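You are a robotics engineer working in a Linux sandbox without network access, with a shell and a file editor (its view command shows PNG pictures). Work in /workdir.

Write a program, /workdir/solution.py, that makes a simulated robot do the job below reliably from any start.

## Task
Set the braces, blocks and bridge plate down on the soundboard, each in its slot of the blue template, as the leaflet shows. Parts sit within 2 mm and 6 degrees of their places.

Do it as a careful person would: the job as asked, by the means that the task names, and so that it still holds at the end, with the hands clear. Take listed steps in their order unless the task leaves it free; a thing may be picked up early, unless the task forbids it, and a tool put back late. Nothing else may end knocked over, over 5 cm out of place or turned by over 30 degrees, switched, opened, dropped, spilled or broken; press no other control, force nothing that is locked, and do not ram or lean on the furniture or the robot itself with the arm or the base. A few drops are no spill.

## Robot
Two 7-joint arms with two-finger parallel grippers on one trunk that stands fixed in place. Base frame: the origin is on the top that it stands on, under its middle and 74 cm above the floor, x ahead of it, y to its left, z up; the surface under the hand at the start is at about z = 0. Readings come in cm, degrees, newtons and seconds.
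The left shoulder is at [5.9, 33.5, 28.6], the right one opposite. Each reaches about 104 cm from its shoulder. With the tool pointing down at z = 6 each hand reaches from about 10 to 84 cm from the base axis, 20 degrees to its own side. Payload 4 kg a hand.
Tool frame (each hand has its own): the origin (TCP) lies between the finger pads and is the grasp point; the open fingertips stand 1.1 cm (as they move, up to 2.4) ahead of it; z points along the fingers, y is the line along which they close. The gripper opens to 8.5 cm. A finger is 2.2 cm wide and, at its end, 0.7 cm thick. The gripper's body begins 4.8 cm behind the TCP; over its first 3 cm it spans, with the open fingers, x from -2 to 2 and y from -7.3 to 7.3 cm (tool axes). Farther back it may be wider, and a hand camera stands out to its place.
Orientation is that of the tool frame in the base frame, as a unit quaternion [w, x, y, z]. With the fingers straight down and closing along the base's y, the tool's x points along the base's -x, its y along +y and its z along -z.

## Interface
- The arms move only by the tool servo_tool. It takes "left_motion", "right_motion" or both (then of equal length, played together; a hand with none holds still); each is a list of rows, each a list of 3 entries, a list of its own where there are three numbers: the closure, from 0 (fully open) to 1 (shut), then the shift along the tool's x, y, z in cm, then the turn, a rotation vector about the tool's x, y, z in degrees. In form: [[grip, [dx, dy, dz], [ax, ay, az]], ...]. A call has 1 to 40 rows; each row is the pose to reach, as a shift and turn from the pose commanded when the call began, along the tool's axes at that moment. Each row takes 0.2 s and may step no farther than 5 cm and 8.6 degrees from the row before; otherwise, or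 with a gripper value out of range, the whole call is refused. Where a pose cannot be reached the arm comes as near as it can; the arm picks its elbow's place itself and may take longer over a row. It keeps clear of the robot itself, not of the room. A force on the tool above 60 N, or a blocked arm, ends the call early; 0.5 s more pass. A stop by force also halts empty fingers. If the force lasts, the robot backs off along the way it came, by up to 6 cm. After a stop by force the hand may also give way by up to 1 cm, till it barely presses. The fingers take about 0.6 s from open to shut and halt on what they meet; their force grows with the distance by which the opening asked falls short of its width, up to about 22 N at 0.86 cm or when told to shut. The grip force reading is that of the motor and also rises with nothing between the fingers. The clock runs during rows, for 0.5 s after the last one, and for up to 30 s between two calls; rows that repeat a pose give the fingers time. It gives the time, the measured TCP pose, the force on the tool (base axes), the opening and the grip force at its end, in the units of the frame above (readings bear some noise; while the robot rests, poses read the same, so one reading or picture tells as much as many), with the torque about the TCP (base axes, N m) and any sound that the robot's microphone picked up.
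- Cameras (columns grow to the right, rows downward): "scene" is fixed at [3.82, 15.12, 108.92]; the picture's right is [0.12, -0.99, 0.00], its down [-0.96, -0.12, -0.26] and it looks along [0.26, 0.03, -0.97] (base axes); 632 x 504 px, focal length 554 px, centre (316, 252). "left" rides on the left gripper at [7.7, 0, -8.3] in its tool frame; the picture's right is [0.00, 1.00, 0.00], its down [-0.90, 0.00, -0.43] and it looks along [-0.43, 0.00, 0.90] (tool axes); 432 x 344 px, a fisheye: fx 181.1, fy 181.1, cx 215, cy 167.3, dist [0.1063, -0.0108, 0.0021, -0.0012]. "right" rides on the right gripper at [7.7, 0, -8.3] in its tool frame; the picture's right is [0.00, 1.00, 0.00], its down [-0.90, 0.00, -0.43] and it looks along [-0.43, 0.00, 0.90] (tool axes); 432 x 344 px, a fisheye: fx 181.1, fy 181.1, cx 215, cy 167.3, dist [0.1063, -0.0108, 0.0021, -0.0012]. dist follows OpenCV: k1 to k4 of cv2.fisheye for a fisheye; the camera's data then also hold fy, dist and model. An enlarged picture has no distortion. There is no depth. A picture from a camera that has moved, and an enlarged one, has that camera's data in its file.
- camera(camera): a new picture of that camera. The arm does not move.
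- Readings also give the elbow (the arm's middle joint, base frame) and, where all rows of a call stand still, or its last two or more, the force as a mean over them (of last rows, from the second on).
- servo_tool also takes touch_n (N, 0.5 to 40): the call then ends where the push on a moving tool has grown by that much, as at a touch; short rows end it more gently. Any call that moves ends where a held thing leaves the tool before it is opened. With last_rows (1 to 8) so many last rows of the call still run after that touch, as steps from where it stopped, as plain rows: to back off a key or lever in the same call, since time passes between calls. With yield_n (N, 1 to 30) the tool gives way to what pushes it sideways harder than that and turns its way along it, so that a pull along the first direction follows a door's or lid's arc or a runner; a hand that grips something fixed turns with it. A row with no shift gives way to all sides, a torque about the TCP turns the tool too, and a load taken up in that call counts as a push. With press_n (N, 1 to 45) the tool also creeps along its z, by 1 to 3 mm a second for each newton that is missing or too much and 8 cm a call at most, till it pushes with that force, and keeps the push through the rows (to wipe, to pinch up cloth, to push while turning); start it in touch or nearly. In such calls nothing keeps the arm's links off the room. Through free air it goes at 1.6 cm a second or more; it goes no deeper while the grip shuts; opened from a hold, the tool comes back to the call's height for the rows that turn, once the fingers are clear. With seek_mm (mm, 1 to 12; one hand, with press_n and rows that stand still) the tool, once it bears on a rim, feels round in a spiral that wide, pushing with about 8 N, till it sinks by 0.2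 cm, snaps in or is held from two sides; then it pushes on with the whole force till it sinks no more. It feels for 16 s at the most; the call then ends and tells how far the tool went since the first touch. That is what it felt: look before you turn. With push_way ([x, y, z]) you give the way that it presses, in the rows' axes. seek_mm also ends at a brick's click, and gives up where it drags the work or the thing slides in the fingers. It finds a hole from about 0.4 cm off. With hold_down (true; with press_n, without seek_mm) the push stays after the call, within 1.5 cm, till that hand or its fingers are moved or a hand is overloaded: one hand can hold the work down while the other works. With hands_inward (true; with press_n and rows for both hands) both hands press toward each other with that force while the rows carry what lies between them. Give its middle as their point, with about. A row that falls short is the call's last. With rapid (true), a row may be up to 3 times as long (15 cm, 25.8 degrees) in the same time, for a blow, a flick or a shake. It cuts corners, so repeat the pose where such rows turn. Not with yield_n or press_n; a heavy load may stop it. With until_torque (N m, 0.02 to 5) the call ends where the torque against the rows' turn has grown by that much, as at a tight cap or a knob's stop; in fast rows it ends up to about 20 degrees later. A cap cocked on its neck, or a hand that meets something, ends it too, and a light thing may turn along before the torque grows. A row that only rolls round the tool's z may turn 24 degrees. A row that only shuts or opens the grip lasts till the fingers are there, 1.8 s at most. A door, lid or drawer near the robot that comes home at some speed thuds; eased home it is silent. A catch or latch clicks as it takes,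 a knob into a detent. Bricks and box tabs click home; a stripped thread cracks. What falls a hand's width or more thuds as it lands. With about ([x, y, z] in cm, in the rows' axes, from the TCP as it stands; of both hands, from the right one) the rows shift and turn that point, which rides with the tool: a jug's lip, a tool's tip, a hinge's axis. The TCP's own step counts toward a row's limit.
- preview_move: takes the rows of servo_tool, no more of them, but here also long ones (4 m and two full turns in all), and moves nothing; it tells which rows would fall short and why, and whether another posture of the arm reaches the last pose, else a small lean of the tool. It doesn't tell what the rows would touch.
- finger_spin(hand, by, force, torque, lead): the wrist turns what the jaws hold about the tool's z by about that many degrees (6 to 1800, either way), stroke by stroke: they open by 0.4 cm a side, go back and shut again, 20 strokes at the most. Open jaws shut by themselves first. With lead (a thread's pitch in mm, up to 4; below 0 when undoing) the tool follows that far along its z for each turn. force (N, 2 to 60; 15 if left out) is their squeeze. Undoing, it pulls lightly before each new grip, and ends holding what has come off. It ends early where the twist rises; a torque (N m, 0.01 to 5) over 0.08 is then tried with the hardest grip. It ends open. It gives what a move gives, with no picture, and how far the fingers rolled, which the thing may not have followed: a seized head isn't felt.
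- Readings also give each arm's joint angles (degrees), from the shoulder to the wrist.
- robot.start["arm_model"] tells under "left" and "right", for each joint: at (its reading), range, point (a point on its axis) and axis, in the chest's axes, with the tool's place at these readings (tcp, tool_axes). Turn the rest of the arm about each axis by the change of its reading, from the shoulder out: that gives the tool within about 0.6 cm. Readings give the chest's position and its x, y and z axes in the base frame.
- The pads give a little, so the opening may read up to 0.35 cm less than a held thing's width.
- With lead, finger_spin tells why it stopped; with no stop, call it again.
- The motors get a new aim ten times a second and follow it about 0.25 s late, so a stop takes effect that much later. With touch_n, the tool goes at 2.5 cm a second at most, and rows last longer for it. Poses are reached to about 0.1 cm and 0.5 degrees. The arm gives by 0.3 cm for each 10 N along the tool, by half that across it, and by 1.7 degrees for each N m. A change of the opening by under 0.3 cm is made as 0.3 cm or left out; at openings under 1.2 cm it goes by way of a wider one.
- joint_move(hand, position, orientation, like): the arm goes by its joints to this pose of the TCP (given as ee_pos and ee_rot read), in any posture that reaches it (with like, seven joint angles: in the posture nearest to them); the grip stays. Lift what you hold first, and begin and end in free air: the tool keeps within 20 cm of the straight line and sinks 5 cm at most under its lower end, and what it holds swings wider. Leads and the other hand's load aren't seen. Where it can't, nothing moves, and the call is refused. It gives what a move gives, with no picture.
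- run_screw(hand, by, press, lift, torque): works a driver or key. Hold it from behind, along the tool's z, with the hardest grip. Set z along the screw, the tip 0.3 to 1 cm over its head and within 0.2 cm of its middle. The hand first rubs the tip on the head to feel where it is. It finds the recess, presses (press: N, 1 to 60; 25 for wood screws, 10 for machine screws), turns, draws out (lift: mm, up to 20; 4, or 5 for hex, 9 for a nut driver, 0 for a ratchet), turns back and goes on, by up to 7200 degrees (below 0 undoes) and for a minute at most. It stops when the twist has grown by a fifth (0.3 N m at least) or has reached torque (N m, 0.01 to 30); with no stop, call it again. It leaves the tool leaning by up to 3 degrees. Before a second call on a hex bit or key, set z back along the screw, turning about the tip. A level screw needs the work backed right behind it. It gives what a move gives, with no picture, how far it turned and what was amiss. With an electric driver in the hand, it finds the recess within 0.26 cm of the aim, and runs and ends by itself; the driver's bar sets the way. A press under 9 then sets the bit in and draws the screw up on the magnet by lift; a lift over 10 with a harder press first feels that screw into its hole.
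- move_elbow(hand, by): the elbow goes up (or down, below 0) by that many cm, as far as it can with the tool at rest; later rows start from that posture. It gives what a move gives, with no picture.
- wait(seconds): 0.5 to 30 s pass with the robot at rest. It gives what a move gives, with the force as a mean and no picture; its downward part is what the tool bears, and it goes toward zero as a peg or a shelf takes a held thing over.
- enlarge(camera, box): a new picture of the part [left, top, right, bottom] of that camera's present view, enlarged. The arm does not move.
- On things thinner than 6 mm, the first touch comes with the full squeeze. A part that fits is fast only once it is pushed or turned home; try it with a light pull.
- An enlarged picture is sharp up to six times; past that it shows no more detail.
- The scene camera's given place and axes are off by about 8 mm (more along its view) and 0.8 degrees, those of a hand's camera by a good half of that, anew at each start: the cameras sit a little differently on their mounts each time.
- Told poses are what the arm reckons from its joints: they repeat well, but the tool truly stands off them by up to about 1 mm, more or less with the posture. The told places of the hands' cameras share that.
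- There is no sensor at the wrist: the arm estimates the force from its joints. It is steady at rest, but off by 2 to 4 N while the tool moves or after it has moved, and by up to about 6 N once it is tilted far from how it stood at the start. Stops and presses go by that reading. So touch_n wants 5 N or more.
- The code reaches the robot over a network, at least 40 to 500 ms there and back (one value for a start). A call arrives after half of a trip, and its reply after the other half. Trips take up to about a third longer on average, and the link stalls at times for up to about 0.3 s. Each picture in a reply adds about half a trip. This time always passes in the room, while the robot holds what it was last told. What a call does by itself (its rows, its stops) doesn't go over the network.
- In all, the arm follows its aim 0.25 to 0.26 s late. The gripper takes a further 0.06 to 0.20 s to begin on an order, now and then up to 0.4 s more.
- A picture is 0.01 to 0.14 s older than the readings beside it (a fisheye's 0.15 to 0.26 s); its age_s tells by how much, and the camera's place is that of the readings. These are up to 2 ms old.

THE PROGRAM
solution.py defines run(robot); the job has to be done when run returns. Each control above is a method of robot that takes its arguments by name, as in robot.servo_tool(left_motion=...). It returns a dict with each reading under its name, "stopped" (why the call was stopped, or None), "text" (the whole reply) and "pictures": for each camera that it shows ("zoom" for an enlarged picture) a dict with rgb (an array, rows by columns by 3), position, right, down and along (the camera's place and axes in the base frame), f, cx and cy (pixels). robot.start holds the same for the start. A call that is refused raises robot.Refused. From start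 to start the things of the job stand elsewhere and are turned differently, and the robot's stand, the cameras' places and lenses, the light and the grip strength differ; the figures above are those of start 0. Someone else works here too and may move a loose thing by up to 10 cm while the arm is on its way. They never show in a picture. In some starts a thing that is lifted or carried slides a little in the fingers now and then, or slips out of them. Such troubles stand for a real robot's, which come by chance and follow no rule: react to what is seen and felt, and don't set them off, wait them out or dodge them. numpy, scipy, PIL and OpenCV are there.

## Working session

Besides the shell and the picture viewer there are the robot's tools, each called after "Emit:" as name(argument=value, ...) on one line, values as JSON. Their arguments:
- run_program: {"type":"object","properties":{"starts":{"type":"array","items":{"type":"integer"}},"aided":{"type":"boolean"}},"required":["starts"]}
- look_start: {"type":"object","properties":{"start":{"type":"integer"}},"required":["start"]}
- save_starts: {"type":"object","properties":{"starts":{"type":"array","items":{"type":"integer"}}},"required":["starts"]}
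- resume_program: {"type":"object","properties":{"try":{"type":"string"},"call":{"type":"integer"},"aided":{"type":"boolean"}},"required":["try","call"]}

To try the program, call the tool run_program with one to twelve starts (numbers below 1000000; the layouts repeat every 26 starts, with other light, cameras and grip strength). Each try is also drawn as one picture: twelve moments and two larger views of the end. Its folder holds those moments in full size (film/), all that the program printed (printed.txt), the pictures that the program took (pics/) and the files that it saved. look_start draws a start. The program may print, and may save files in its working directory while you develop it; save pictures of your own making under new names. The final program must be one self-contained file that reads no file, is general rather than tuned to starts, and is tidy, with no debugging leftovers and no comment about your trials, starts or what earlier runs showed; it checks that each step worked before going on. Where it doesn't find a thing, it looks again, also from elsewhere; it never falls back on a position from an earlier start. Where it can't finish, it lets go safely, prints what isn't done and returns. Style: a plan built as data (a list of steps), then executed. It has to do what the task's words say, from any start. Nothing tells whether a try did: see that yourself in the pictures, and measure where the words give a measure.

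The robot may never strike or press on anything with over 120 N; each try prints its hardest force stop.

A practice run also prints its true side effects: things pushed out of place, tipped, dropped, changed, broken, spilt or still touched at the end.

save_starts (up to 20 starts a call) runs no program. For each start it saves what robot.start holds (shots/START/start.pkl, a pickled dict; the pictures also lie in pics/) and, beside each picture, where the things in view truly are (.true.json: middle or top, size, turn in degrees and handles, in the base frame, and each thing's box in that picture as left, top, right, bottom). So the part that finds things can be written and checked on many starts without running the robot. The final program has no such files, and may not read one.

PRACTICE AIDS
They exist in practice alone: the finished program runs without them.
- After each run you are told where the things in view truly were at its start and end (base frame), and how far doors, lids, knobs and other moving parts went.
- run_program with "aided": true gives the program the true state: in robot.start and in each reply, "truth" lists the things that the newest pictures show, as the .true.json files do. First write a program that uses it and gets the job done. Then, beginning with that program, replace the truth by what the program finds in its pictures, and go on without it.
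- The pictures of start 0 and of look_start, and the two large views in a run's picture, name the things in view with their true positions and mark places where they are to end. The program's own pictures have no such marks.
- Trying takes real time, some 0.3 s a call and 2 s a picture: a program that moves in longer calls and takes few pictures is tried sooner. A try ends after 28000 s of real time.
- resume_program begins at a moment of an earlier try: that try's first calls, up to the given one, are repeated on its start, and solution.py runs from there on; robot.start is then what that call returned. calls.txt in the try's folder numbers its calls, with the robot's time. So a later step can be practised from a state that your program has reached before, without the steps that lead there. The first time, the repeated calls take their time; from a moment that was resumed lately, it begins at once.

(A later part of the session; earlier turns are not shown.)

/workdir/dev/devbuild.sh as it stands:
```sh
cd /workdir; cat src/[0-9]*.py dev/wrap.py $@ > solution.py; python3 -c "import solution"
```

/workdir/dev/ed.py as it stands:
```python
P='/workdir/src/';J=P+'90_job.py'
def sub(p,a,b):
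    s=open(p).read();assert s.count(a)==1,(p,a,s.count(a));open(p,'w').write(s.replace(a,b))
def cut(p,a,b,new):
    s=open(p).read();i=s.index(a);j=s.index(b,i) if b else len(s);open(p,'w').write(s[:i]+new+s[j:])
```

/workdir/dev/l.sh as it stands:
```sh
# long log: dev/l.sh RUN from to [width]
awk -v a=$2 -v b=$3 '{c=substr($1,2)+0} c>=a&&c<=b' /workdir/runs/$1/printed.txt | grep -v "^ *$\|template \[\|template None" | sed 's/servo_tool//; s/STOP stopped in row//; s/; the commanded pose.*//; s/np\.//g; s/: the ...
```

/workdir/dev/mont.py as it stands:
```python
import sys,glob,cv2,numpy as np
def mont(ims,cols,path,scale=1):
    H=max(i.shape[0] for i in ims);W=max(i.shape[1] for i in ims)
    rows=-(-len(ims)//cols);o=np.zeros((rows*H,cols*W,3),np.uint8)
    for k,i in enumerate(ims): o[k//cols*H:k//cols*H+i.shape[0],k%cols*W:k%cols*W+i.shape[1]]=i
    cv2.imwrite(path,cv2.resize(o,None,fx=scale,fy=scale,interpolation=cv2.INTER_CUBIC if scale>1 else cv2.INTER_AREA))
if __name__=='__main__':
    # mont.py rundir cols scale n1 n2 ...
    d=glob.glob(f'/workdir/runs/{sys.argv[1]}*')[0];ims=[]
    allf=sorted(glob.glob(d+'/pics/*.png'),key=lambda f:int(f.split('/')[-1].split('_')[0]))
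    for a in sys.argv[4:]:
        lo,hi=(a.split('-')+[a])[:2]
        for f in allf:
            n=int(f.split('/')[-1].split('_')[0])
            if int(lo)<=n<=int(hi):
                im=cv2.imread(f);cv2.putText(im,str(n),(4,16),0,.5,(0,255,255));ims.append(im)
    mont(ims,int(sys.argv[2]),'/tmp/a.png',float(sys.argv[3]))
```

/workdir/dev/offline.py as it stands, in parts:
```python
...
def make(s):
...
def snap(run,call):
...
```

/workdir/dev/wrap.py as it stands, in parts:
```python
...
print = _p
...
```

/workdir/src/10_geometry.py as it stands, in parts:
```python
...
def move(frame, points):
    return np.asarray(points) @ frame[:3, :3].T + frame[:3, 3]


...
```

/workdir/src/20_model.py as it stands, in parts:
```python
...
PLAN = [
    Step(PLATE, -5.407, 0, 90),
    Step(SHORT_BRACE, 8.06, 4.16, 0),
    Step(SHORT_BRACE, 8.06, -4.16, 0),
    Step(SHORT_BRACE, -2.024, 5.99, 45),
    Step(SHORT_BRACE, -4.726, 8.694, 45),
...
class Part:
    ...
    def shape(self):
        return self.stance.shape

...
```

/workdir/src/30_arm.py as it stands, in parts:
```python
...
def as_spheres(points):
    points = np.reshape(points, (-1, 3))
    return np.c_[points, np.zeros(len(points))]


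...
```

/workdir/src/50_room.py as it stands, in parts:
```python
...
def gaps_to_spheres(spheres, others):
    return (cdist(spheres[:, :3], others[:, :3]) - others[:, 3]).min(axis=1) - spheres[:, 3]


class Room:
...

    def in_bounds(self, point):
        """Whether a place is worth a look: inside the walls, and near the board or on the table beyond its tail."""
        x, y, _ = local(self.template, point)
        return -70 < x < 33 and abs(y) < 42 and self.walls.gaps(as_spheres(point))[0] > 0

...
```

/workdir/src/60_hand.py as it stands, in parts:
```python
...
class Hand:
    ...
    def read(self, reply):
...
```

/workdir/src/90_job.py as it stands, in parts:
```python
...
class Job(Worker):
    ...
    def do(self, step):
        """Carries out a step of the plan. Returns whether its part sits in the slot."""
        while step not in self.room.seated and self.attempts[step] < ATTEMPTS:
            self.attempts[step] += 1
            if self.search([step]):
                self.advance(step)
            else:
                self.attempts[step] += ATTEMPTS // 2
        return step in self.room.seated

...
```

View /tmp/a.png

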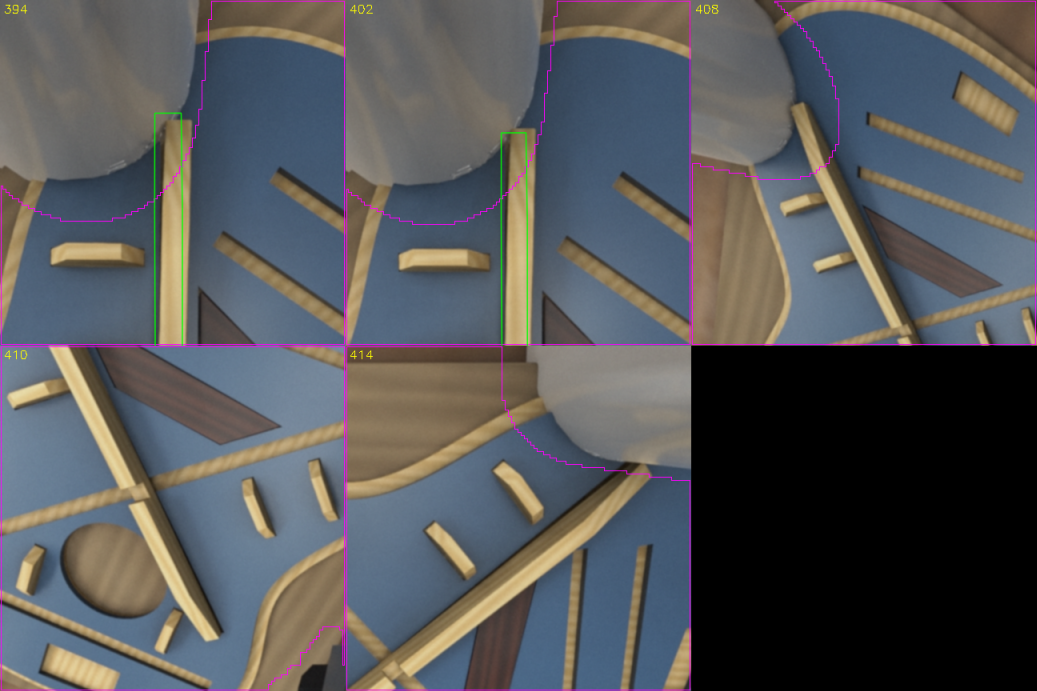

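```bash
cd /workdir; cp -r src /tmp/src_bak9; cat dev/bench.py; python3 - <<'E'
import glob
exec(open('/workdir/dev/ed.py').read())
F=lambda n:glob.glob(f'/workdir/src/{n}_*')[0]
sub(J,'''        """Carries out a step of the plan. Returns whether its part sits in the slot."""
''','''        """Carries out a step of the plan. Returns whether its part sits in the slot."""
        if self.room.is_blocked(step):
            print(f"Trouble: the robot's own foot stands in the slot of the {step.shape.name}.")
            return False
''')
sub(F(50),'''    def in_bounds(self, point):''','''    def is_blocked(self, step):
        corners = move(self.template @ step.seat, step.shape.corners)
        return gaps_to_spheres(as_spheres(corners), self.fixed).min() < -0.25

    def in_bounds(self, point):''')
E
cat > /tmp/b1.py <<'E'
exec(open('/workdir/dev/offline.py').read())
np.set_printoptions(precision=2)
for s in (2,4,0,1):
    j=make(s); print(s,np.array([gaps_to_spheres(as_spheres(move(j.room.template@st.seat,st.shape.corners)),j.room.fixed).min() for st in PLAN]))
j,st=snap('036_start28',345); print([j.room.is_blocked(s) for s in PLAN], gaps_to_spheres(as_spheres(move(j.room.template@st.seat,st.shape.corners)),j.room.fixed).min())
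E
timeout 200 python3 /tmp/b1.py; sh dev/devbuild.sh dev/bench.py
```

```text
# drop bench
_rng = [None]; _due = [None]; _dropped = Counter()
def _drop(hand, way):
    asked = hand.asked; rows = []
    for k in range(1, 5):
        goal = shifted(hand.aim, way * k) @ pose(turn=(_rng[0].uniform(-3, 3), 0, 0))
        st = inv(hand.aim) @ goal
        rows.append([1 if k < 2 else 1 - (hand.span + 0.5) / 8.5, st[:3, 3].tolist(), turn_of(st).tolist()])
    _p('BENCH DROP', hand.load.shape.name, hand.tool[:3, 3])
    hand.robot.servo_tool(**{hand.name + '_motion': rows})
    r = hand.robot.servo_tool(**{hand.name + '_motion': [[1, [0, 0, 0], [0, 0, 0]]]})
    try: hand.read(r)
    finally: hand.aim = hand.tool
_take0 = Job.take
def _take(self, hand, part, grasp):
    if _rng[0] is None: _rng[0] = np.random.default_rng(int(abs(hand.robot.start['pictures']['left']['rgb'].sum())))
    _take0(self, hand, part, grasp); _due[0] = None
    n = len(self.room.seated)
    if _rng[0].random() < 0.5 and not _dropped[n]:
        _dropped[n] += 1
        if _rng[0].random() < 0.3: _drop(hand, np.array((0, 0, 1.5)))
        else: _due[0] = _rng[0].uniform(0.15, 1)
Job.take = _take
_swing0 = Hand.swing
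def _swing(self, angles, goal, leg=50):
    if self.load is not None and _due[0]:
        f, _due[0] = _due[0], None
        mid = self.angles + f * (angles - self.angles); a = self.chain.forward(mid)[0]; b = self.chain.forward(self.angles + (f - 0.1) * (angles - self.angles))[0]
        _swing0(self, mid, a)
        _drop(self, unit((a - b)[:3, 3] * (1, 1, 0)) * _rng[0].uniform(0.3, 1.2))
    return _swing0(self, angles, goal, leg)
Hand.swing = _swing
2 [ 5.02 19.37 13.77 15.42 17.44  6.09  2.27 -0.41 11.85  3.84  4.   12.75  9.32 12.97]
4 [19.83 30.37 22.54 29.5  32.22 17.72 14.8  15.35 20.25 19.28 19.8  21.53 25.09 27.43]
0 [24.45 33.15 25.43 33.35 36.07 22.14 19.7  20.59 23.22 24.01 24.66 23.86 28.18 27.12]
1 [24.35 30.86 23.17 33.99 36.17 23.64 20.5  19.48 22.49 23.35 23.17 19.46 26.1  23.34]
[np.False_, np.False_, np.False_, np.False_, np.False_, np.False_, np.False_, np.True_, np.False_, np.False_, np.False_, np.False_, np.False_, np.False_] -0.32589130379998377
```

```bash
cd /workdir; sed -i 's/self.fixed).min() < -0.25/self.fixed).min() < -0.2/' src/50_room.py; sh dev/devbuild.sh dev/bench.py
```

```text
(no output)
```

Emit:
run_program(starts=[17,19,21,22], aided=true)

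```text
start 17: the program ran to its end; ended at 1674 s after 913 calls; force stops 0; side effects: none; picture: runs/038_start17/film.png
truly, at the start (base frame, cm): wide cross brace middle [38.2, 37.1, 0.8], turned 1.0 degrees; slim cross brace middle [37.2, 32.7, 0.8], turned -5.0 degrees; transverse bar middle [43.6, 27.2, 0.9], turned -2.0 degrees; long tone bar middle [42.1, 24.1, 0.7], turned 2.0 degrees; short tone bar middle [27.1, 47.0, 0.7], turned -12.0 degrees; short brace middle [5.7, 24.9, 0.7], turned -135.0 degrees; short brace middle [20.6, 39.9, 0.7], turned 70.0 degrees; short brace middle [25.2, 27.1, 0.7], turned 146.0 degrees; short brace middle [55.7, 29.8, 0.7], turned -77.0 degrees; short brace middle [29.5, 22.5, 0.7], turned 78.0 degrees; short brace middle [27.1, 40.1, 0.7], turned -12.0 degrees; neck block middle [9.8, 42.3, 2.5], turned -94.0 degrees; tail block middle [43.5, 20.0, 2.5], turned 68.0 degrees; bridge plate middle [39.7, 42.3, 1.1], turned -90.0 degrees; leaflet middle [62.5, 3.5, 13.3], turned -92.0 degrees; plate rest middle [39.7, 42.3, 0.4], turned -90.0 degrees
truly, at the end (base frame, cm): wide cross brace middle [34.1, 0.3, 2.2], turned -45.0 degrees; slim cross brace middle [38.2, 25.2, 1.0], turned -35.0 degrees; transverse bar middle [43.8, 27.5, 0.9], turned -4.0 degrees; long tone bar middle [40.2, 24.9, 0.3], turned 4.0 degrees; short tone bar middle [27.1, 47.0, 0.7], turned -12.0 degrees; short brace middle [44.4, 3.6, 2.1], turned 135.0 degrees; short brace middle [29.7, 0.8, 2.1], turned 45.0 degrees; short brace middle [31.6, -9.3, 2.1], turned 90.0 degrees; short brace middle [27.0, 3.5, 2.1], turned -135.0 degrees; short brace middle [39.9, -9.3, 2.1], turned 90.0 degrees; short brace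 middle [41.7, 0.9, 2.1], turned -45.0 degrees; neck block middle [9.8, 42.3, 2.5], turned -94.0 degrees; tail block middle [31.9, 22.6, 2.5], turned -28.0 degrees; bridge plate middle [35.7, 4.3, 1.7], turned -90.0 degrees

start 19: the program ran to its end; ended at 1187 s after 714 calls; force stops 0; side effects: none; picture: runs/038_start19/film.png
truly, at the start (base frame, cm): wide cross brace middle [36.8, 26.6, 0.8], turned -1.0 degrees; slim cross brace middle [39.4, 22.6, 0.8], turned 3.0 degrees; transverse bar middle [43.9, 19.3, 0.9], turned 0.0 degrees; long tone bar middle [44.3, 15.2, 0.7], turned -2.0 degrees; short tone bar middle [27.7, 35.7, 0.7], turned -26.0 degrees; short brace middle [21.8, 22.6, 0.7], turned -57.0 degrees; short brace middle [26.6, 17.6, 0.7], turned -17.0 degrees; short brace middle [53.0, 37.3, 0.7], turned -134.0 degrees; short brace middle [40.2, 38.2, 0.7], turned -66.0 degrees; short brace middle [17.4, 8.0, 0.7], turned 53.0 degrees; short brace middle [40.1, 8.6, 0.7], turned -167.0 degrees; neck block middle [22.6, 30.2, 2.5], turned 91.0 degrees; tail block middle [15.9, 28.9, 2.5], turned 0.0 degrees; bridge plate middle [43.0, 32.3, 1.1], turned -78.0 degrees; plate rest middle [43.0, 32.3, 0.4], turned -78.0 degrees; leaflet middle [63.1, -1.6, 13.3], turned -90.0 degrees
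truly, at the end (base frame, cm): wide cross brace middle [36.8, 26.6, 0.8], turned -1.0 degrees; slim cross brace middle [39.4, 22.6, 0.8], turned 3.0 degrees; transverse bar middle [43.9, 19.3, 0.9], turned 0.0 degrees; long tone bar middle [44.3, 15.2, 0.7], turned -2.0 degrees; short tone bar middle [27.7, 35.7, 0.7], turned -26.0 degrees; short brace middle [39.8, -19.3, 2.1], turned -90.0 degrees; short brace middle [41.7, -9.2, 2.1], turned 135.0 degrees; short brace middle [31.6, -19.3, 2.1], turned -90.0 degrees; short brace middle [38.7, 11.9, 0.7], turned 0.0 degrees; short brace middle [17.0, -12.2, 0.7], turned 0.0 degrees; short brace middle [32.0, 11.9, 0.7], turned -180.0 degrees; neck block middle [22.6, 30.2, 2.5], turned 91.0 degrees; tail block middle [15.9, 28.9, 2.5], turned 0.0 degrees; bridge plate middle [35.7, -5.8, 1.7], turned -90.0 degrees

start 21: the program ran to its end; ended at 1812 s after 1072 calls; force stops 0; side effects: none; picture: runs/038_start21/film.png
truly, at the start (base frame, cm): wide cross brace middle [40.9, 36.9, 0.8], turned 3.0 degrees; slim cross brace middle [38.8, 31.9, 0.8], turned -1.0 degrees; transverse bar middle [44.2, 27.9, 0.9], turned -4.0 degrees; long tone bar middle [34.8, 51.2, 0.7], turned 11.0 degrees; short tone bar middle [57.2, 44.7, 0.7], turned 170.0 degrees; short brace middle [17.7, 25.2, 0.7], turned -71.0 degrees; short brace middle [21.0, 36.9, 0.7], turned -17.0 degrees; short brace middle [15.4, 14.2, 0.7], turned 158.0 degrees; short brace middle [38.0, 22.0, 0.7], turned 60.0 degrees; short brace middle [22.1, 30.6, 0.7], turned 155.0 degrees; short brace middle [15.9, 30.8, 0.7], turned -144.0 degrees; neck block middle [31.7, 24.0, 2.5], turned -22.0 degrees; tail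 block middle [24.8, 45.4, 2.5], turned 12.0 degrees; bridge plate middle [38.6, 42.8, 1.1], turned -93.0 degrees; leaflet middle [63.9, 12.6, 13.3], turned -91.0 degrees; plate rest middle [38.6, 42.8, 0.4], turned -93.0 degrees
truly, at the end (base frame, cm): wide cross brace middle [34.1, 0.4, 2.2], turned -45.0 degrees; slim cross brace middle [37.3, 0.4, 2.2], turned -135.0 degrees; transverse bar middle [35.7, -12.1, 2.3], turned 0.0 degrees; long tone bar middle [36.2, 8.5, 2.2], turned 12.0 degrees; short tone bar middle [34.4, 11.3, 2.2], turned -168.0 degrees; short brace middle [31.6, -9.2, 2.1], turned -90.0 degrees; short brace middle [29.7, 0.8, 2.1], turned -135.0 degrees; short brace middle [27.0, 3.5, 2.1], turned -135.0 degrees; short brace middle [39.8, -9.2, 2.1], turned 90.0 degrees; short brace middle [44.4, 3.5, 2.1], turned 135.0 degrees; short brace middle [41.7, 0.8, 2.1], turned -45.0 degrees; neck block middle [35.7, -15.3, 4.0], turned -90.0 degrees; tail block middle [35.7, 14.6, 4.0], turned 89.0 degrees; bridge plate middle [35.7, 4.2, 1.7], turned -90.0 degrees

start 22: the program ran to its end; ended at 1610 s after 1034 calls; force stops 0; side effects: none; picture: runs/038_start22/film.png
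truly, at the start (base frame, cm): wide cross brace middle [31.6, 26.0, 0.8], turned 0.0 degrees; slim cross brace middle [33.8, 9.4, 0.8], turned -179.0 degrees; transverse bar middle [33.7, 22.2, 0.9], turned -2.0 degrees; long tone bar middle [46.5, 17.8, 0.7], turned 9.0 degrees; short tone bar middle [23.4, 18.2, 0.7], turned -13.0 degrees; short brace middle [30.6, 30.2, 0.7], turned 166.0 degrees; short brace middle [17.4, 4.5, 0.7], turned -178.0 degrees; short brace middle [40.9, 36.1, 0.7], turned 112.0 degrees; short brace middle [31.1, 34.3, 0.7], turned -33.0 degrees; short brace middle [16.3, 22.7, 0.7], turned 57.0 degrees; short brace middle [41.6, 12.5, 0.7], turned -10.0 degrees; neck block middle [47.0, 37.6, 2.5], turned 167.0 degrees; tail block middle [17.0, 39.9, 2.5], turned -1.0 degrees; bridge plate middle [47.9, 30.7, 1.1], turned -97.0 degrees; leaflet middle [64.7, 2.7, 13.3], turned -90.0 degrees
truly, at the end (base frame, cm): wide cross brace middle [34.1, -9.6, 2.2], turned -45.0 degrees; slim cross brace middle [37.3, -9.6, 2.2], turned -135.0 degrees; transverse bar middle [35.7, -22.1, 2.3], turned 0.0 degrees; long tone bar middle [36.2, -1.5, 2.2], turned -169.0 degrees; short tone bar middle [34.4, 1.3, 2.2], turned -168.0 degrees; short brace middle [41.7, -9.2, 2.1], turned 135.0 degrees; short brace middle [39.8, -19.2, 2.1], turned -90.0 degrees; short brace middle [44.4, -6.5, 2.1], turned 135.0 degrees; short brace middle [29.7, -9.2, 2.1], turned -135.0 degrees; short brace middle [31.5, -19.3, 2.1], turned 90.0 degrees; short brace middle [27.0, -6.5, 2.1], turned 45.0 degrees; neck block middle [47.0, 37.6, 2.5], turned 167.0 degrees; tail block middle [12.0, 39.2, 0.7], turned -106.0 degrees; bridge plate middle [35.7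, -5.8, 1.7], turned -90.0 degrees
```

```bash
cd /workdir; for s in 17 19 22; do echo == $s; grep -E "Trouble|BENCH|CRASH|Not done|All parts|discovered|stir|rub" runs/038_start$s/printed.txt | cut -c1-130 | tail -32; done
```

```text
== 17
[735 466s]    discovered long tone bar [42.08 24.01  0.  ] 2.0 0.86
[741 472s]    discovered long tone bar [42.04 23.86  0.  ] 1.8 0.93
[743 474s]    discovered wide cross brace FALLEN1 [40.54 25.41  1.57] 151.7 0.94
[759 490s] Trouble: the fingers missed the wide cross brace.
[763 492s]    discovered transverse bar [43.65 27.17  0.  ] 177.4 0.87
[765 494s]    discovered long tone bar FALLEN1 [42.06 23.7   0.  ] 3.0 0.92
[767 496s]    discovered long tone bar FALLEN1 [42.06 23.68  0.  ] 3.2 0.92
[770 499s]    discovered wide cross brace FALLEN1 [39.79 23.91  0.  ] 154.4 0.76
[772 501s]    discovered long tone bar FALLEN1 [42.1  23.67  0.  ] 2.9 0.96
[776 505s] Trouble: there is no room for the fingers at the wide cross brace.
[788 515s] Trouble: the long tone bar is not to be felt.
[794 519s]    discovered long tone bar FALLEN1 [42.07 23.71  0.  ] 3.3 0.92
[799 525s] Trouble: there is no room for the fingers at the wide cross brace.
[799 529s] rub left [41.87 23.43  4.83] [-0.87  0.5   0.  ]
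[806 536s] Trouble: the long tone bar had to be dragged clear.
[816 543s]    discovered wide cross brace FALLEN1 [38.69 24.41  0.  ] 154.6 0.74
[816 543s]    discovered long tone bar FALLEN1 [41.57 24.24  0.79] 3.2 0.89
[820 547s] Trouble: the long tone bar does not look as it did.
[825 551s]    discovered long tone bar FALLEN1 [41.19 24.2   0.  ] 3.3 0.89
[830 557s] Trouble: there is no room for the fingers at the wide cross brace.
[835 561s] Trouble: the long tone bar does not look as it did.
[838 563s]    discovered wide cross brace FALLEN1 [38.75 24.43  0.  ] 154.7 0.74
[838 564s]    discovered transverse bar [43.69 27.14  0.  ] 177.4 0.83
[840 566s]    discovered long tone bar FALLEN1 [41.2  24.17  0.  ] 3.0 0.94
[844 571s] Trouble: there is no room for the fingers at the wide cross brace.
[844 574s] rub left [40.95 23.97  4.83] [-0.87  0.5   0.  ]
[850 580s] Trouble: the long tone bar had to be dragged clear.
[860 586s]    discovered long tone bar FALLEN1 [40.41 24.65  0.  ] 3.5 0.91
[866 594s] Trouble: there is no room for the fingers at the wide cross brace.
[872 601s] Trouble: there is no room for the fingers at the long tone bar.
[896 616s] Trouble: the long tone bar slipped out of the fingers.
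[913 626s] Not done: slim cross brace, long tone bar, short tone bar, transverse bar, tail block, neck block
== 19
[119 78s]    discovered short brace [30.51 -9.88  1.85] -105.0 0.92
[157 104s] Trouble: the short brace slipped out of the fingers.
[166 110s]    discovered short brace FALLEN1 [38.35  1.26  1.85] 36.3 0.96
[252 167s] Trouble: there is no room for the fingers at the short brace.
[271 176s] BENCH DROP short brace [43.15 -2.34  9.82]
[273 177s] Trouble: the short brace slipped out of the fingers.
[290 186s]    discovered short brace [42.71 -3.09  1.85] 99.4 0.92
[347 221s] Trouble: there is no room for the fingers at the short brace.
[364 233s] Trouble: the fingers missed the short brace.
[369 237s]    discovered short brace [40.81  8.17  0.  ] -178.2 0.85
[393 250s] BENCH DROP short brace [ 31.36 -11.29  10.03]
[395 250s] Trouble: the short brace slipped out of the fingers.
[412 262s]    discovered short brace [ 32.25 -11.41   1.85] 150.8 0.98
[492 307s] BENCH DROP short brace [42.09 -0.02 10.23]
[494 308s] Trouble: the short brace slipped out of the fingers.
[511 317s]    discovered short brace [42.83 -1.51  1.85] 135.0 0.92
[522 325s] Trouble: the short brace does not look as it did.
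[526 327s]    discovered short brace [42.64 -1.36  1.85] 136.6 0.93
[531 332s] Trouble: the short brace does not look as it did.
[534 333s]    discovered short brace [42.88 -1.58  1.85] 138.4 0.91
[538 336s]    discovered short brace [42.76 -1.34  1.85] -42.0 0.95
[538 336s] Trouble: the short brace is not where it was.
[542 338s] Trouble: the short brace is not where it was.
[542 344s] rub left [42.63 -1.24  5.88] [1. 0. 0.]
[549 351s] Trouble: the short brace had to be dragged clear.
[566 360s]    discovered short brace [43.23 -1.04  1.85] 139.3 0.96
[570 363s] Trouble: the short brace is not where it was.
[574 365s] Trouble: the short brace does not look as it did.
[577 367s]    discovered short brace FALLEN2 [43.37 -1.19  1.85] -42.0 0.92
[604 384s] Trouble: the other hand missed the short brace.
[624 407s] Trouble: there is no room for the fingers at the short brace.
[714 456s] Not done: short brace, short brace, short brace, wide cross brace, slim cross brace, long tone bar, short tone bar, tra
== 22
[602 338s] BENCH DROP short tone bar [27.6  12.97 10.09]
[604 338s] Trouble: the short tone bar slipped out of the fingers.
[614 345s]    discovered short tone bar FALLEN1 [28.11 12.71  0.  ] 178.4 0.97
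[706 394s] BENCH DROP transverse bar [42.7   2.63 10.47]
[708 395s] Trouble: the transverse bar slipped out of the fingers.
[738 412s] Trouble: the long tone bar has come out of its slot.
[741 414s]    discovered transverse bar FALLEN1 [42.14  1.59  1.85] 10.9 0.95
[741 415s]    discovered long tone bar FALLEN1 [36.25 -1.72  1.85] 11.4 0.95
[741 415s] Trouble: the short tone bar has come out of its slot.
[787 454s]    discovered long tone bar FALLEN1 [36.2  -1.78  1.85] 11.4 0.98
[787 454s] Trouble: the long tone bar is not where it was.
[811 468s] Trouble: the long tone bar does not look as it did.
[814 469s]    discovered long tone bar FALLEN1 [36.16 -1.82  1.85] 11.3 0.87
[837 483s] Trouble: the fingers missed the long tone bar.
[841 485s]    discovered long tone bar FALLEN1 [36.34 -2.25  1.85] 11.4 0.97
[1014 576s] BENCH DROP tail block [17.55 39.78 11.86]
[1016 577s] Trouble: the tail block slipped out of the fingers.
[1032 588s]    discovered tail block FALLEN1 [11.92 39.3   0.  ] -155.8 0.79
[1032 596s] Trouble: there is no way to take the tail block.
[1032 604s] Trouble: there is no way to take the tail block.
[1032 612s] Trouble: there is no way to take the tail block.
[1032 619s] Trouble: there is no way to take the tail block.
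[1032 627s] Trouble: there is no way to take the tail block.
[1032 634s] Trouble: there is no way to take the tail block.
[1032 641s] Trouble: there is no way to take the tail block.
[1032 648s] Trouble: there is no way to take the tail block.
[1032 656s] Trouble: there is no way to take the tail block.
[1032 663s] Trouble: there is no way to take the tail block.
[1032 670s] Trouble: there is no way to take the tail block.
[1032 678s] Trouble: there is no way to take the tail block.
[1032 685s] Trouble: there is no way to take the tail block.
[1034 694s] Not done: tail block, neck block
```

```bash
cd /workdir; sh dev/l.sh 038_start19 511 714 150 | grep -v "again" | cut -c1-150 | head -70; python3 dev/lg.py 038_start19 4 0.7 511 518-522 526-531 566-577
```

```text
[511 317s]    discovered short brace [42.83 -1.51  1.85] 135.0 0.92
[511 317s]    examined [43.24 -3.58] 10 []
[514 320s] facing short brace [40.78  8.05  0.  ] 0.7 
[516 322s] take short brace [42.83 -1.51  1.85] 135.0 left cost 0.0 lean [0. 0.] x -0.0 open 2.0
[522 325s]    near [42.68 -1.37  2.5 ]
[522 325s] Trouble: the short brace does not look as it did.
[523 325s] STEP 4 short brace 9
[526 327s]    discovered short brace [42.64 -1.36  1.85] 136.6 0.93
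[526 327s]    examined [42.78 -2.05] 10 []
[529 330s] take short brace [42.64 -1.36  1.85] 136.6 left cost 0.0 lean [-0.  0.] x 0.0 open 2.0
[531 332s]    near [42.64 -1.36  2.5 ]
[531 332s] Trouble: the short brace does not look as it did.
[531 332s] STEP 4 short brace 9
[534 333s]    discovered short brace [42.88 -1.58  1.85] 138.4 0.91
[534 333s]    examined [42.6 -1.2] 10 []
[536 335s] take short brace [42.88 -1.58  1.85] 138.4 left cost 0.0 lean [-0.  0.] x 0.0 open 2.0
[538 336s]    discovered short brace [42.76 -1.34  1.85] -42.0 0.95
[538 336s]    near [42.88 -1.58  2.5 ]
[538 336s] Trouble: the short brace is not where it was.
[538 336s] STEP 4 short brace 10
[540 337s] take short brace [42.76 -1.34  1.85] -42.0 left cost 0.2 lean [0. 0.] x 0.5 open 2.0
[542 338s]    near [42.63 -1.24  2.5 ]
[542 338s] Trouble: the short brace is not where it was.
[542 338s] STEP 4 short brace 10
[542 344s] rub left [42.63 -1.24  5.88] [1. 0. 0.]
[547 349s]      {'touch_n': 5}  12 (left hand)
[549 351s]    near [42.63 -1.24  2.5 ]
[549 351s] Trouble: the short brace had to be dragged clear.
[552 352s]    overview -+++
[556 354s]    overview +?++
[560 357s]    seated? [True_]
[563 359s]    seated? [True_]
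[563 359s] STEP 4 short brace 9
[566 360s]    discovered short brace [43.23 -1.04  1.85] 139.3 0.96
[566 360s]    examined [42.63 -1.24] 10 []
[568 362s] take short brace [43.23 -1.04  1.85] 139.3 left cost 0.2 lean [0. 0.] x 0.5 open 2.0
[570 363s]    near [43.55 -1.33  2.5 ]
[570 363s] Trouble: the short brace is not where it was.
[570 363s] STEP 4 short brace 10
[572 364s] take short brace FALLEN2 [43.55 -1.33  1.85] 138.6 left cost 0.0 lean [0. 0.] x -0.0 open 2.0
[574 365s]    near [43.55 -1.33  2.5 ]
[574 365s] Trouble: the short brace does not look as it did.
[574 365s] STEP 4 short brace 9
[577 367s]    discovered short brace FALLEN2 [43.37 -1.19  1.85] -42.0 0.92
[577 367s]    examined [43.47 -1.71] 10 []
[580 369s] take short brace FALLEN2 [43.37 -1.19  1.85] -42.0 left cost 0.0 lean [0. 0.] x -0.0 open 2.0
[593 375s]    took w=0.60
[593 375s] hand over at [37.    9.31 12.8 ] taker cost 3.0 w 3.4
[602 383s]    grip missed: 2.20 for 3.40
[604 384s] Trouble: the other hand missed the short brace.
[604 385s] set down short brace FALLEN2 [38. 12.  0.] 0.0
[611 396s]      {'touch_n': 5}  9 (left hand)
[616 398s]    overview ++++
[619 400s]    overview +?++
[619 400s] STEP 4 short brace 10
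[622 406s] take short brace [40.51  8.39  0.  ] -1.0 left cost 4.8 lean [ 0. 12.] x 0.0 open 4.8
[624 407s] Trouble: there is no room for the fingers at the short brace.
[624 407s] STEP 4 short brace 10
[626 410s] take short brace [40.84  8.06  0.  ] 0.8 left cost 5.8 lean [ 0. 22.] x -0.0 open 4.4
[642 417s]    took w=3.40
[642 417s] set down short brace [32. 12.  0.] 0.0
[645 419s]      {'touch_n': 5}  10 (left hand)
[649 423s] take short brace [32. 12.  0.] 0.0 left cost 0.2 lean [-0.  0.] x 0.5 open 2.0
[662 428s]    took w=0.60
[662 428s] set down short brace [32. 12.  0.] 0.0
[665 430s]      {'touch_n': 5}  9 (left hand)
[669 432s] take short brace [32. 12.  0.] 0.0 left cost 0.2 lean [-0.  0.] x 0.5 open 2.0
[682 437s]    took w=0.60
[682 437s] set down short brace [32. 12.  0.] 0.0
[685 439s]      {'touch_n': 5}  9 (left hand)
```

View /tmp/a.png

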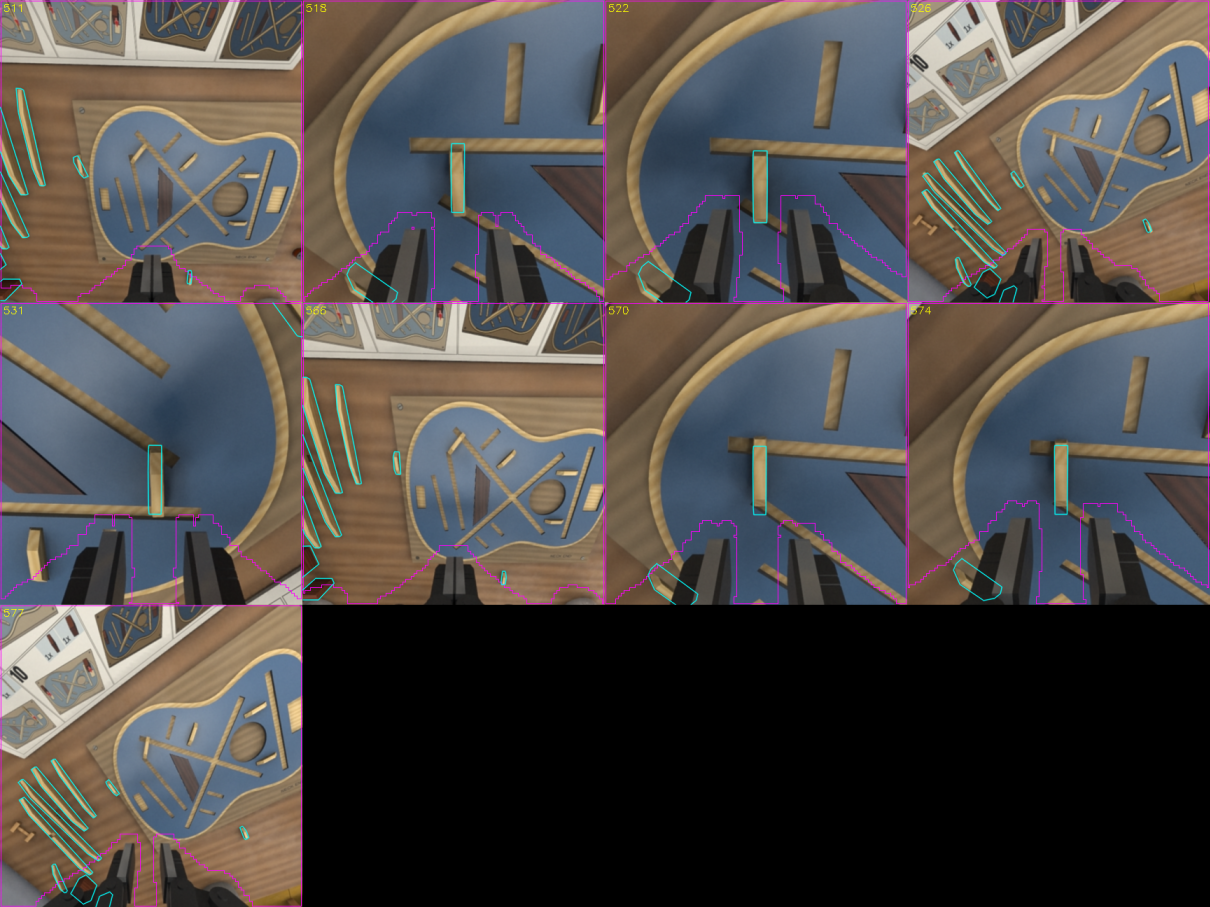

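```bash
cd /workdir; cat src/45_*
```

```text
# ---------------------------------------------------------------- seeing the loose parts

STANCES = [stance for shape in dict.fromkeys(step.shape for step in PLAN) for stance in stances_of(shape)]
NUDGES = np.array(list(itertools.product(np.linspace(-1.4, 1.4, 15), np.linspace(-1.4, 1.4, 15), [0])))


@dataclass(eq=False)
class Patch:
    """Pixels of pale or of dark wood in a view."""
    view: View
    pale: bool
    mask: np.ndarray
    free: np.ndarray   # where nothing is in front
    clear: np.ndarray  # where, besides, such wood stands out from its ground

    def __post_init__(self):
        self.mask = self.mask & self.clear

    def pixels(self):
        return np.argwhere(self.mask)[:, ::-1]

    @property
    def spot(self):
        """About where it lies."""
        return self.view.on_plane(self.pixels.mean(axis=0), 1)

    def border(self):
        return grown(1 - self.mask, 1) & self.mask

    def rim(self):
        """The pixels of its border where it is seen to end."""
        return np.argwhere(self.border & ~grown(1 - self.clear, 2))[:, ::-1]

    def without(self, mask):
        return replace(self, free=self.free & (1 - mask), clear=self.clear & (1 - mask))

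    def within(self, zone):
        """Its share inside a mask; the wood outside is taken to hide what is next to it."""
        outside = cv2.morphologyEx(self.mask & (1 - zone), cv2.MORPH_OPEN, None)
        return replace(self, mask=self.mask & zone).without(grown(outside, self.view.span(0.25, 2, 8)))

    def strips(self, count):
        """Yields its longest straight stretches, each apart from whatever touches or crosses it."""
        def across(yaw):
            offsets = spots @ flat(0, 0, 0, yaw)[:3, 1]
            bins = ((offsets - offsets.min()) / 0.1).astype(int)
            return bins, np.convolve(np.bincount(bins, minlength=4), np.ones(4), "same")

        if not count or len(self.pixels) < 100:
            return
        spots = self.view.on_plane(self.pixels, TEMPLATE_TOP)
        yaw = max(range(180), key=lambda yaw: across(yaw)[1].max())
        bins, counts = across(yaw)
        bands = np.cumsum(counts < 0.55 * counts.max())
        peak = np.argmax(counts)
        band = np.flatnonzero(bands == bands[peak])
        inside = (bins >= band[0] - 1) & (bins <= band[-1] + 2)
        axis = flat(*spots[np.argmin(abs(bins - peak))], yaw)
        stations = (local(axis, spots)[:, 0].clip(-29, 29) / 0.3 + 100).astype(int)
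        line = move(axis, np.outer(np.arange(-99.5, 100) * 0.3, (1, 0, 0)))
        bare = self.view.spared(1 - self.clear, line) & (np.bincount(stations[inside], minlength=200) == 0)
        stretches = np.cumsum(bare)[stations]
        inside &= stretches == np.argmax(np.bincount(stretches[inside]))
        zone = np.zeros_like(self.mask)
        zone[tuple(self.pixels[inside].T[::-1])] = 1
        yield self.within(zone)
        yield from self.without(grown(zone, 2)).strips(count - 1)

    def pieces(self, bridging):
        """Its connected pieces; gaps of twice `bridging` pixels, and narrow strips out of sight, do not part them."""
        across = self.view.span(0.3, 4, 12) * bridging
        joined = grown(self.mask, bridging) | (grown(self.mask, across) & (1 - self.clear))
        labels = cv2.connectedComponents(joined)[1] * self.mask
        return [replace(self, mask=np.uint8(labels == label))
                for label in np.flatnonzero(np.bincount(labels.ravel()) > 20) if label]

    def at(self, part):
        """The pieces of it that overlap the part."""
        labels = cv2.connectedComponents(self.mask)[1]
        met = labels[(self.view.cover([part.corners]) & self.mask) > 0]
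        return replace(self, mask=np.uint8(np.isin(labels, np.unique(met))))

    def shown(self, part):
        """The share of the part's outline that could show."""
        area = cv2.contourArea(self.view.outline(part.corners))
        return cv2.countNonZero(self.view.cover([part.corners]) & self.clear) / max(area, 1)

    def takes_in(self, part, in_clutter=False):
        """Whether most of the part is in sight, and a little beyond both of its ends; in clutter, but for other parts."""
        runs = np.linspace(-1, 1, 21) * (part.stance.size[0] / 2 + 0.7 * self.pale)
        hidden = self.view.hidden if in_clutter else 1 - self.free
        free = self.view.spared(hidden, part.middle + np.outer(runs, part.foot[:3, 0]))
        return free[0] and free[-1] and free.mean() > 0.6

    def overlap(self, part):
        """The share that the patch and the part's outline have in common."""
        model = self.view.cover([part.corners]) & self.clear
        return cv2.countNonZero(model & self.mask) / max(cv2.countNonZero(model | self.mask), 1)

    def match(self, part):
        """The overlap, less a toll on the widest gap between the outlines, which tells slender parts apart."""
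        if not self.pale:
            return self.overlap(part) - (0.07 if part.shape is PLATE else 0.14)
        model = self.view.cover([part.corners]) & self.clear
        gaps = [cv2.distanceTransform(1 - a, cv2.DIST_L2, 3)[b > 0]
                for a, b in ((model, self.mask), (self.mask, model))]
        gap = np.sort(np.r_[(*gaps, np.zeros(12))])[-12]  # a few stray pixels do not count
        return self.overlap(part) - 0.7 * max(0, gap - 1.5) * self.view.grain(part.middle)

    def slid(self, part):
        """The part, slid and turned on the level till its outline lies on the patch's."""
        def foot(x):
            return middle @ flat(x[0], x[1], 0, x[2]) @ inv(middle) @ part.foot

        def errors(x):
            polygon = self.view.outline(move(foot(x), corners))
            normals = unit(np.roll(polygon, -1, axis=0) - polygon)[:, ::-1] * (1, -1)
            return (rim @ normals.T - (polygon * normals).sum(axis=1)).max(axis=1)

        middle = flat(*part.middle, heading(part.foot[:2, 0]))
        ends = move(part.frame, [(way * part.shape.size[0] / 2, 0, 0.3) for way in (1, -1)])
        endless = part.shape.slender and not self.view.spared(1 - self.clear, ends).any()
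        rim, corners, x = self.rim[::len(self.rim) // 300 + 1], local(part.foot, part.corners), np.zeros(3)
        for scale in (4, 2, 1, 1):
            x = robust_fit(errors, x, (0.02 if endless else 2, 2, 20), scale, rounds=2)
        return replace(part, foot=foot(x))

    def lengthwise(self, part):
        """How far to shift a slender part along itself for it to cover most wood, and least of what shows bare."""
        half, steps = round(5 * part.shape.size[0]), np.arange(-40, 41)
        line = move(part.frame, np.outer(np.arange(-half - 40, half + 41), (0.1, 0, 0)) + (0, 0, 0.3))
        votes = 2 * self.view.spared(1 - self.mask, line) - self.view.spared(1 - self.clear, line)
        best = steps[np.argmax(np.convolve(votes, np.ones(2 * half + 1), "valid") - 0.3 * abs(steps))]
        return 0.1 * best if part.shape.slender and abs(best) > 3 else 0

    def fitted(self, part, rested):
        """The part where it explains the patch, resting on what lies under it there."""
        for _ in range(3):
            part = self.slid(part)
            resting, sight = rested(part), self.view.eye[:3, 3] - part.middle
            rise = resting.middle[2] - part.middle[2]
            part = replace(resting, foot=shifted(resting.foot, sight * (1, 1, 0) * rise / sight[2]))
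            if abs(rise) < 0.05:
                if not (shift := self.lengthwise(part)):
                    break
                part = replace(part, foot=part.foot @ pose((shift, 0, 0)))
        return part

    def nestled(self, part):
        """The part, nudged to where it covers most of the patch and least of what shows bare."""
        model = np.argwhere(self.view.cover([part.corners]))[:, ::-1]
        if not len(model):
            return part
        shifts = self.view.project(part.middle + NUDGES) - self.view.project(part.middle)
        pixels = np.float32(model[::len(model) // 100 + 1] + shifts[:, None])
        wood, clear = (cv2.remap(mask, pixels, None, cv2.INTER_NEAREST).mean(axis=1) for mask in (self.mask, self.clear))
        return replace(part, foot=shifted(part.foot, NUDGES[np.argmax(3 * wood - 2 * clear)]))

    def refitted(self, part, rested):
        """The part as it was, or in another stance or turn if all of it shows and that explains the patch clearly better."""
        kept = self.fitted(part, rested)
        fits = [self.fitted(guess, rested) for stance in stances_of(part.shape) for guess in self.guesses(stance, rested)]
        return max([kept] + list(filter(self.takes_in, fits)),
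                   key=lambda fit: self.match(fit) + 0.05 * (fit is kept) - 0.07 * (fit.stance.falls > 1 > part.stance.falls))

    def guesses(self, stance, rested):
        """The likeliest ways in which a shape in that stance could make the patch."""
        length, spots = stance.size.max(), self.view.on_plane(self.pixels[::3], stance.size[2] / 2)
        ground = rested(Part(standing(SHORT_BRACE), pose(spots.mean(axis=0)))).foot[2, 3]
        spots = self.view.on_plane(self.pixels[::3], ground + stance.size[2] / 2)[:, :2]
        axes = np.linalg.eigh(np.cov(spots.T))[1]
        runs = spots @ axes
        middle = axes @ (runs.min(axis=0) + runs.max(axis=0)) / 2
        partial = length < 6 and len(self.rim) < 0.85 * self.border.sum()
        if not (0.4 if partial else 0.7) * length < np.ptp(runs[:, 1]) < 1.15 * length + (1 if self.pale else 3):
            return []
        turns = range(0, 360 if self.pale else 180, 15) if partial or length < 6 and not self.pale else (0, 180)
        parts = [Part(stance, flat(*middle, ground, heading(axes[:, 1]) + turn)) for turn in turns]
        return sorted(map(self.nestled, parts) if partial else parts, key=self.overlap)[-2 - partial:]

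    def recognised(self, rested, lost):
        """The part that explains the patch; or None. If parts of certain lengths are `lost`, it has to be such a one.

        A lost part need not show as fully.
        """
        def merit(part):
            shown, needed = self.shown(part), 0.75 if not (lost and self.pale) else 0.2 if part.foot[2, 3] > 1 else 0.5
            if shown < needed or not self.takes_in(part, in_clutter=part.shape.size[0] in lost):
                return 0
            return (self.match(part) - 0.05 * part.stance.falls * (shown > 0.75)
                    + 0.04 * (part.shape.size[0] in lost) - 0.04 * bool(lost))

        cut_off = grown(self.view.hidden, 1)[self.border > 0].mean()
        if len(self.rim) < 12 or cut_off > (0.25 if self.pale else 0.1):
            return None
        parts = [self.fitted(guess, rested) for stance in STANCES if stance.shape.pale == self.pale
                 for guess in self.guesses(stance, rested)]
        best = max(parts, key=merit, default=None)
        if best is None or merit(best) < 0.68 or lost and best.shape.size[0] not in lost:
            return None
        plausible = best.stance.standing or best.foot[2, 3] > 1 or self.view.sees_well(best.middle, slant=28)
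        return best if plausible else None


def woods(view, template, backdrop):
    """All the pale and all the dark wood that a view shows, apart from the table's and the board's own.

    `backdrop` is the area of the template against which spruce stands out.
    """
    free, pixels = 1 - view.hidden, np.dstack(np.meshgrid(*map(np.arange, view.rgb.shape[1::-1])))
    low, floor, top = (local(template, view.on_plane(pixels, layer.top)) for layer in LAYERS)
    blue = backdrop.under(top) | backdrop.under(floor)
    spruce = grown(np.uint8((SOUNDBOARD.under(floor) | SOUNDBOARD.under(low)) & ~blue), 2)
    board = grown(view.cover([move(template, BOARD_CORNERS)]), 2) > 0
    tone = cv2.GaussianBlur(paleness(view.rgb), (0, 0), 0.5)
    plain = is_wood(view.rgb) & (free > spruce)
    table_tone, board_tone = (np.median(np.r_[tone[zone & plain & (abs(tone - usual) < 0.025)], [usual] * 3000])
                              for zone, usual in ((~board, 0), (board, 0.032)))
    limit = np.where(blue, 0.01, np.where(board, board_tone + 0.019, table_tone + 0.027))
    red, _, bluish = np.moveaxis(view.rgb, -1, 0)
    glow = tone * (view.rgb.mean(axis=-1) + 10)
    halo = glow < 0.22 * grown(glow, 2)  # of bright spruce, blurred into the shade beside it
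    pale = tidied((tone > limit) & (red > 1.1 * bluish + 1) & ~halo, 1)
    dark = tidied((tone < table_tone - 0.028) & (red > 1.02 * bluish), view.span(0.2, 1, 8))
    return Patch(view, True, pale, free, free & (1 - spruce)), Patch(view, False, dark, free, free)


def tidied(mask, closing):
    """The mask without specks, and with gaps of twice `closing` pixels filled."""
    return cv2.morphologyEx(cv2.medianBlur(np.uint8(mask), 3), cv2.MORPH_CLOSE, None, iterations=closing)


def notch_evidence(view, part):
    """How much more of the table than of spruce shows where the part should have its notch."""
    _, width, height = part.shape.size
    near = np.sign(local(part.frame, view.eye[:3, 3])[1]) * width / 2
    y, z = (near, 0.3) if part.shape.notch_z < height / 2 else (-near, 1.25)
    runs = np.linspace(-0.5, 0.5, 11)[:, None] + np.linspace(-0.2, 0.2, 5)
    tones = [paleness(view.colours(view.project(move(part.frame, np.dstack(
        [x + runs, np.full_like(runs, y), np.full_like(runs, z)])))).mean(axis=1)).min() for x in (NOTCH_X, -NOTCH_X)]
    return tones[1] - tones[0]


# ---------------------------------------------------------------- seeing a part over the template

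def silhouette(view, frame, corners, spacing=0.12):
    """Points of a convex solid on its outline in the view, and the outline's directions there."""
    order = cv2.convexHull(view.project(move(frame, corners)).astype(np.float32), returnPoints=False)[:, 0]
    return along_sides(corners[order[::-1]], spacing, 0.1)


def fit_template(view, template, solids):
    """The template's pose as this view shows it; or None."""
    x, hidden = np.zeros(4), grown(view.hidden | view.cover(solids), 5)
    for reach in (0.4, 0.25):
        edges = trace_template(view, template @ flat(*x), reach, hidden)
        if len(edges.points) < 30:
            return None
        x = robust_fit(lambda x: edges.errors(template @ flat(*x), view.eye), x, (0.3, 0.3, 0.05, 0.4), 0.03)
    return template @ flat(*x)


def fit_held(view, frame, shape):
    """The pose of a part that the fingers hold by its sides, as it shows against the blue; or None."""
    def slipped(x):
        return frame @ flat(x[0], x[1], 0, x[2])

    def errors(x):
        return edges.errors(slipped(x), view.eye)

    x = np.zeros(3)
    for reach in (0.6, 0.35, 0.2):
        edges = trace(view, slipped(x), *silhouette(view, slipped(x), shape.corners), reach, blueness, wood_on_blue)
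        if len(edges.points) < 4:
            return None
        x = robust_fit(errors, x, (0.5, 0.05, 0.5), reach / 7)
    beyond_end = np.sign(local(frame, view.eye[:3, 3])[0]) * (shape.size[0] / 2 + 0.4)
    end_in_view = view.holds(view.project(move(frame, (beyond_end, 0, 0.5))))
    fitting, on_end = abs(errors(x)) < 0.04, abs(errors(x + (1, 0, 0)) - errors(x)) > 0.25
    found = fitting.mean() > 0.5 and abs(x[0]) < 0.45 and (not end_in_view or (fitting & on_end).sum() > 1)
    return slipped(x) if found else None


def ground_behind(eye, points):
    """Where the lines of sight through the points meet the template; all in its frame."""
    return eye + (points - eye) * (eye[2] / (eye[2] - points[:, 2:]))


def shows_seated(view, template, step, others):
    """Whether a view from the side shows the part's outline where it belongs; None if it cannot tell."""
    seat, eye = template @ step.seat, local(template, view.eye[:3, 3])
    points, ways = silhouette(view, seat, np.vstack([local(step.seat, step.rim), step.shape.corners[4:]]))
    chosen = view.spared(grown(view.hidden, 6), move(seat, points))
    upper, apart = points[:, 2] > SLOT_DEPTH + 0.05, view.spared(grown(view.cover(others), 6), move(seat, points))
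    if step.shape is PLATE:
        chosen &= apart
        tolerance, share, colours = 0.07, 0.8, (blueness, dark_on_blue)
    elif step.shape.pale:
        behind = ground_behind(eye, move(step.seat, points))
        chosen &= upper & apart & BLUE.under(behind) & BLUE.under(behind + 0.45 * unit((behind - eye) * (1, 1, 0)))
        tolerance, share, colours = 0.09, 0.65, (blueness, wood_on_blue)
    else:
        chosen &= upper & (abs(ways[:, 0]) > 0.7)
        tolerance, share, colours = 0.11, 0.65, (greenness, block_on_anything)
    if chosen.sum() < 8:
        return None
    miss = abs(trace(view, seat, points[chosen], ways[chosen], 0.25, *colours).errors(seat, view.eye))
    return (miss < tolerance + 0.5 * view.grain(seat[:3, 3])).sum() > share * chosen.sum()
```

```bash
cd /workdir; cat dev/t_see.py | head -40; python3 dev/t_see.py 038_start19:518:42.7,-1.4 038_start19:522:42.7,-1.4 038_start19:531:42.7,-1.4 038_start19:570:43.3,-1.2 038_start19:574:43.3,-1.2
```

```text
# usage: t_see.py RUN:call:x,y ... -- crop + mask + what recognition makes of it
exec(open('/workdir/dev/t_lost.py').read().split("if __name__=='__main__' and sys.argv[0].endswith('t_lost.py')")[0])
ims=[];cache={}
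for a in sys.argv[1:]:
    run,c,xy=a.split(':');c=int(c);xy=np.array([float(x) for x in xy.split(',')])
    if run not in cache: cache[run]=setup(run)
    job,V,_=cache[run];v=V[c];state(job,v);room=job.room
    t=min((t for t in v.e['truth'] if t['name'] in SH),key=lambda t:np.linalg.norm(t['centre'][:2]-xy));sh=SH[t['name']]
    seen=[];old=Patch.recognised
    def rec(p,*a,**k):
        r=old(p,*a,**k);seen.append((p,r));return r
    Patch.recognised=rec;before=list(room.loose);job.note(v);Patch.recognised=old
    ce=v.project(np.array(t['centre']));rad=int(min(170,max(45,(sh.size.max()/2+2.5)/v.grain(np.array(t['centre'])))))
    im=img(v);ov=im.copy()
    near=[(p,r) for p,r in seen if p.pale==sh.pale and np.linalg.norm(p.pixels-ce,axis=1).min()<rad]
    if near: ov[near[0][0].clear==0]//=2
    for k,(p,r) in enumerate(near): ov[p.mask>0]=[(0,0,255),(0,200,255),(255,0,255),(0,255,0),(255,128,0)][k%5]
    for p in room.loose:
        if p not in before: draw(ov,v,p.corners,(255,255,255));draw(im,v,p.corners,(0,255,0))
    M=np.float32([[130/rad,0,130-ce[0]*130/rad],[0,130/rad,130-ce[1]*130/rad]])
    pair=[cv2.warpAffine(x,M,(260,260),flags=cv2.INTER_LINEAR) for x in (im,ov)]
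    cv2.putText(pair[0],f'{run[:3]}_{run[9:]}:{c}',(3,14),0,.45,(0,255,255));ims.append(np.hstack(pair))
mont(ims,3,'/tmp/a.png',1.0)Traceback (most recent call last):
  File "/workdir/dev/t_see.py", line 6, in <module>
    if run not in cache: cache[run]=setup(run)
                                    ~~~~~^^^^^
  File "<string>", line 14, in setup
FileNotFoundError: [Errno 2] No such file or directory: '/workdir/dev/lost/038_start19.pkl'
```

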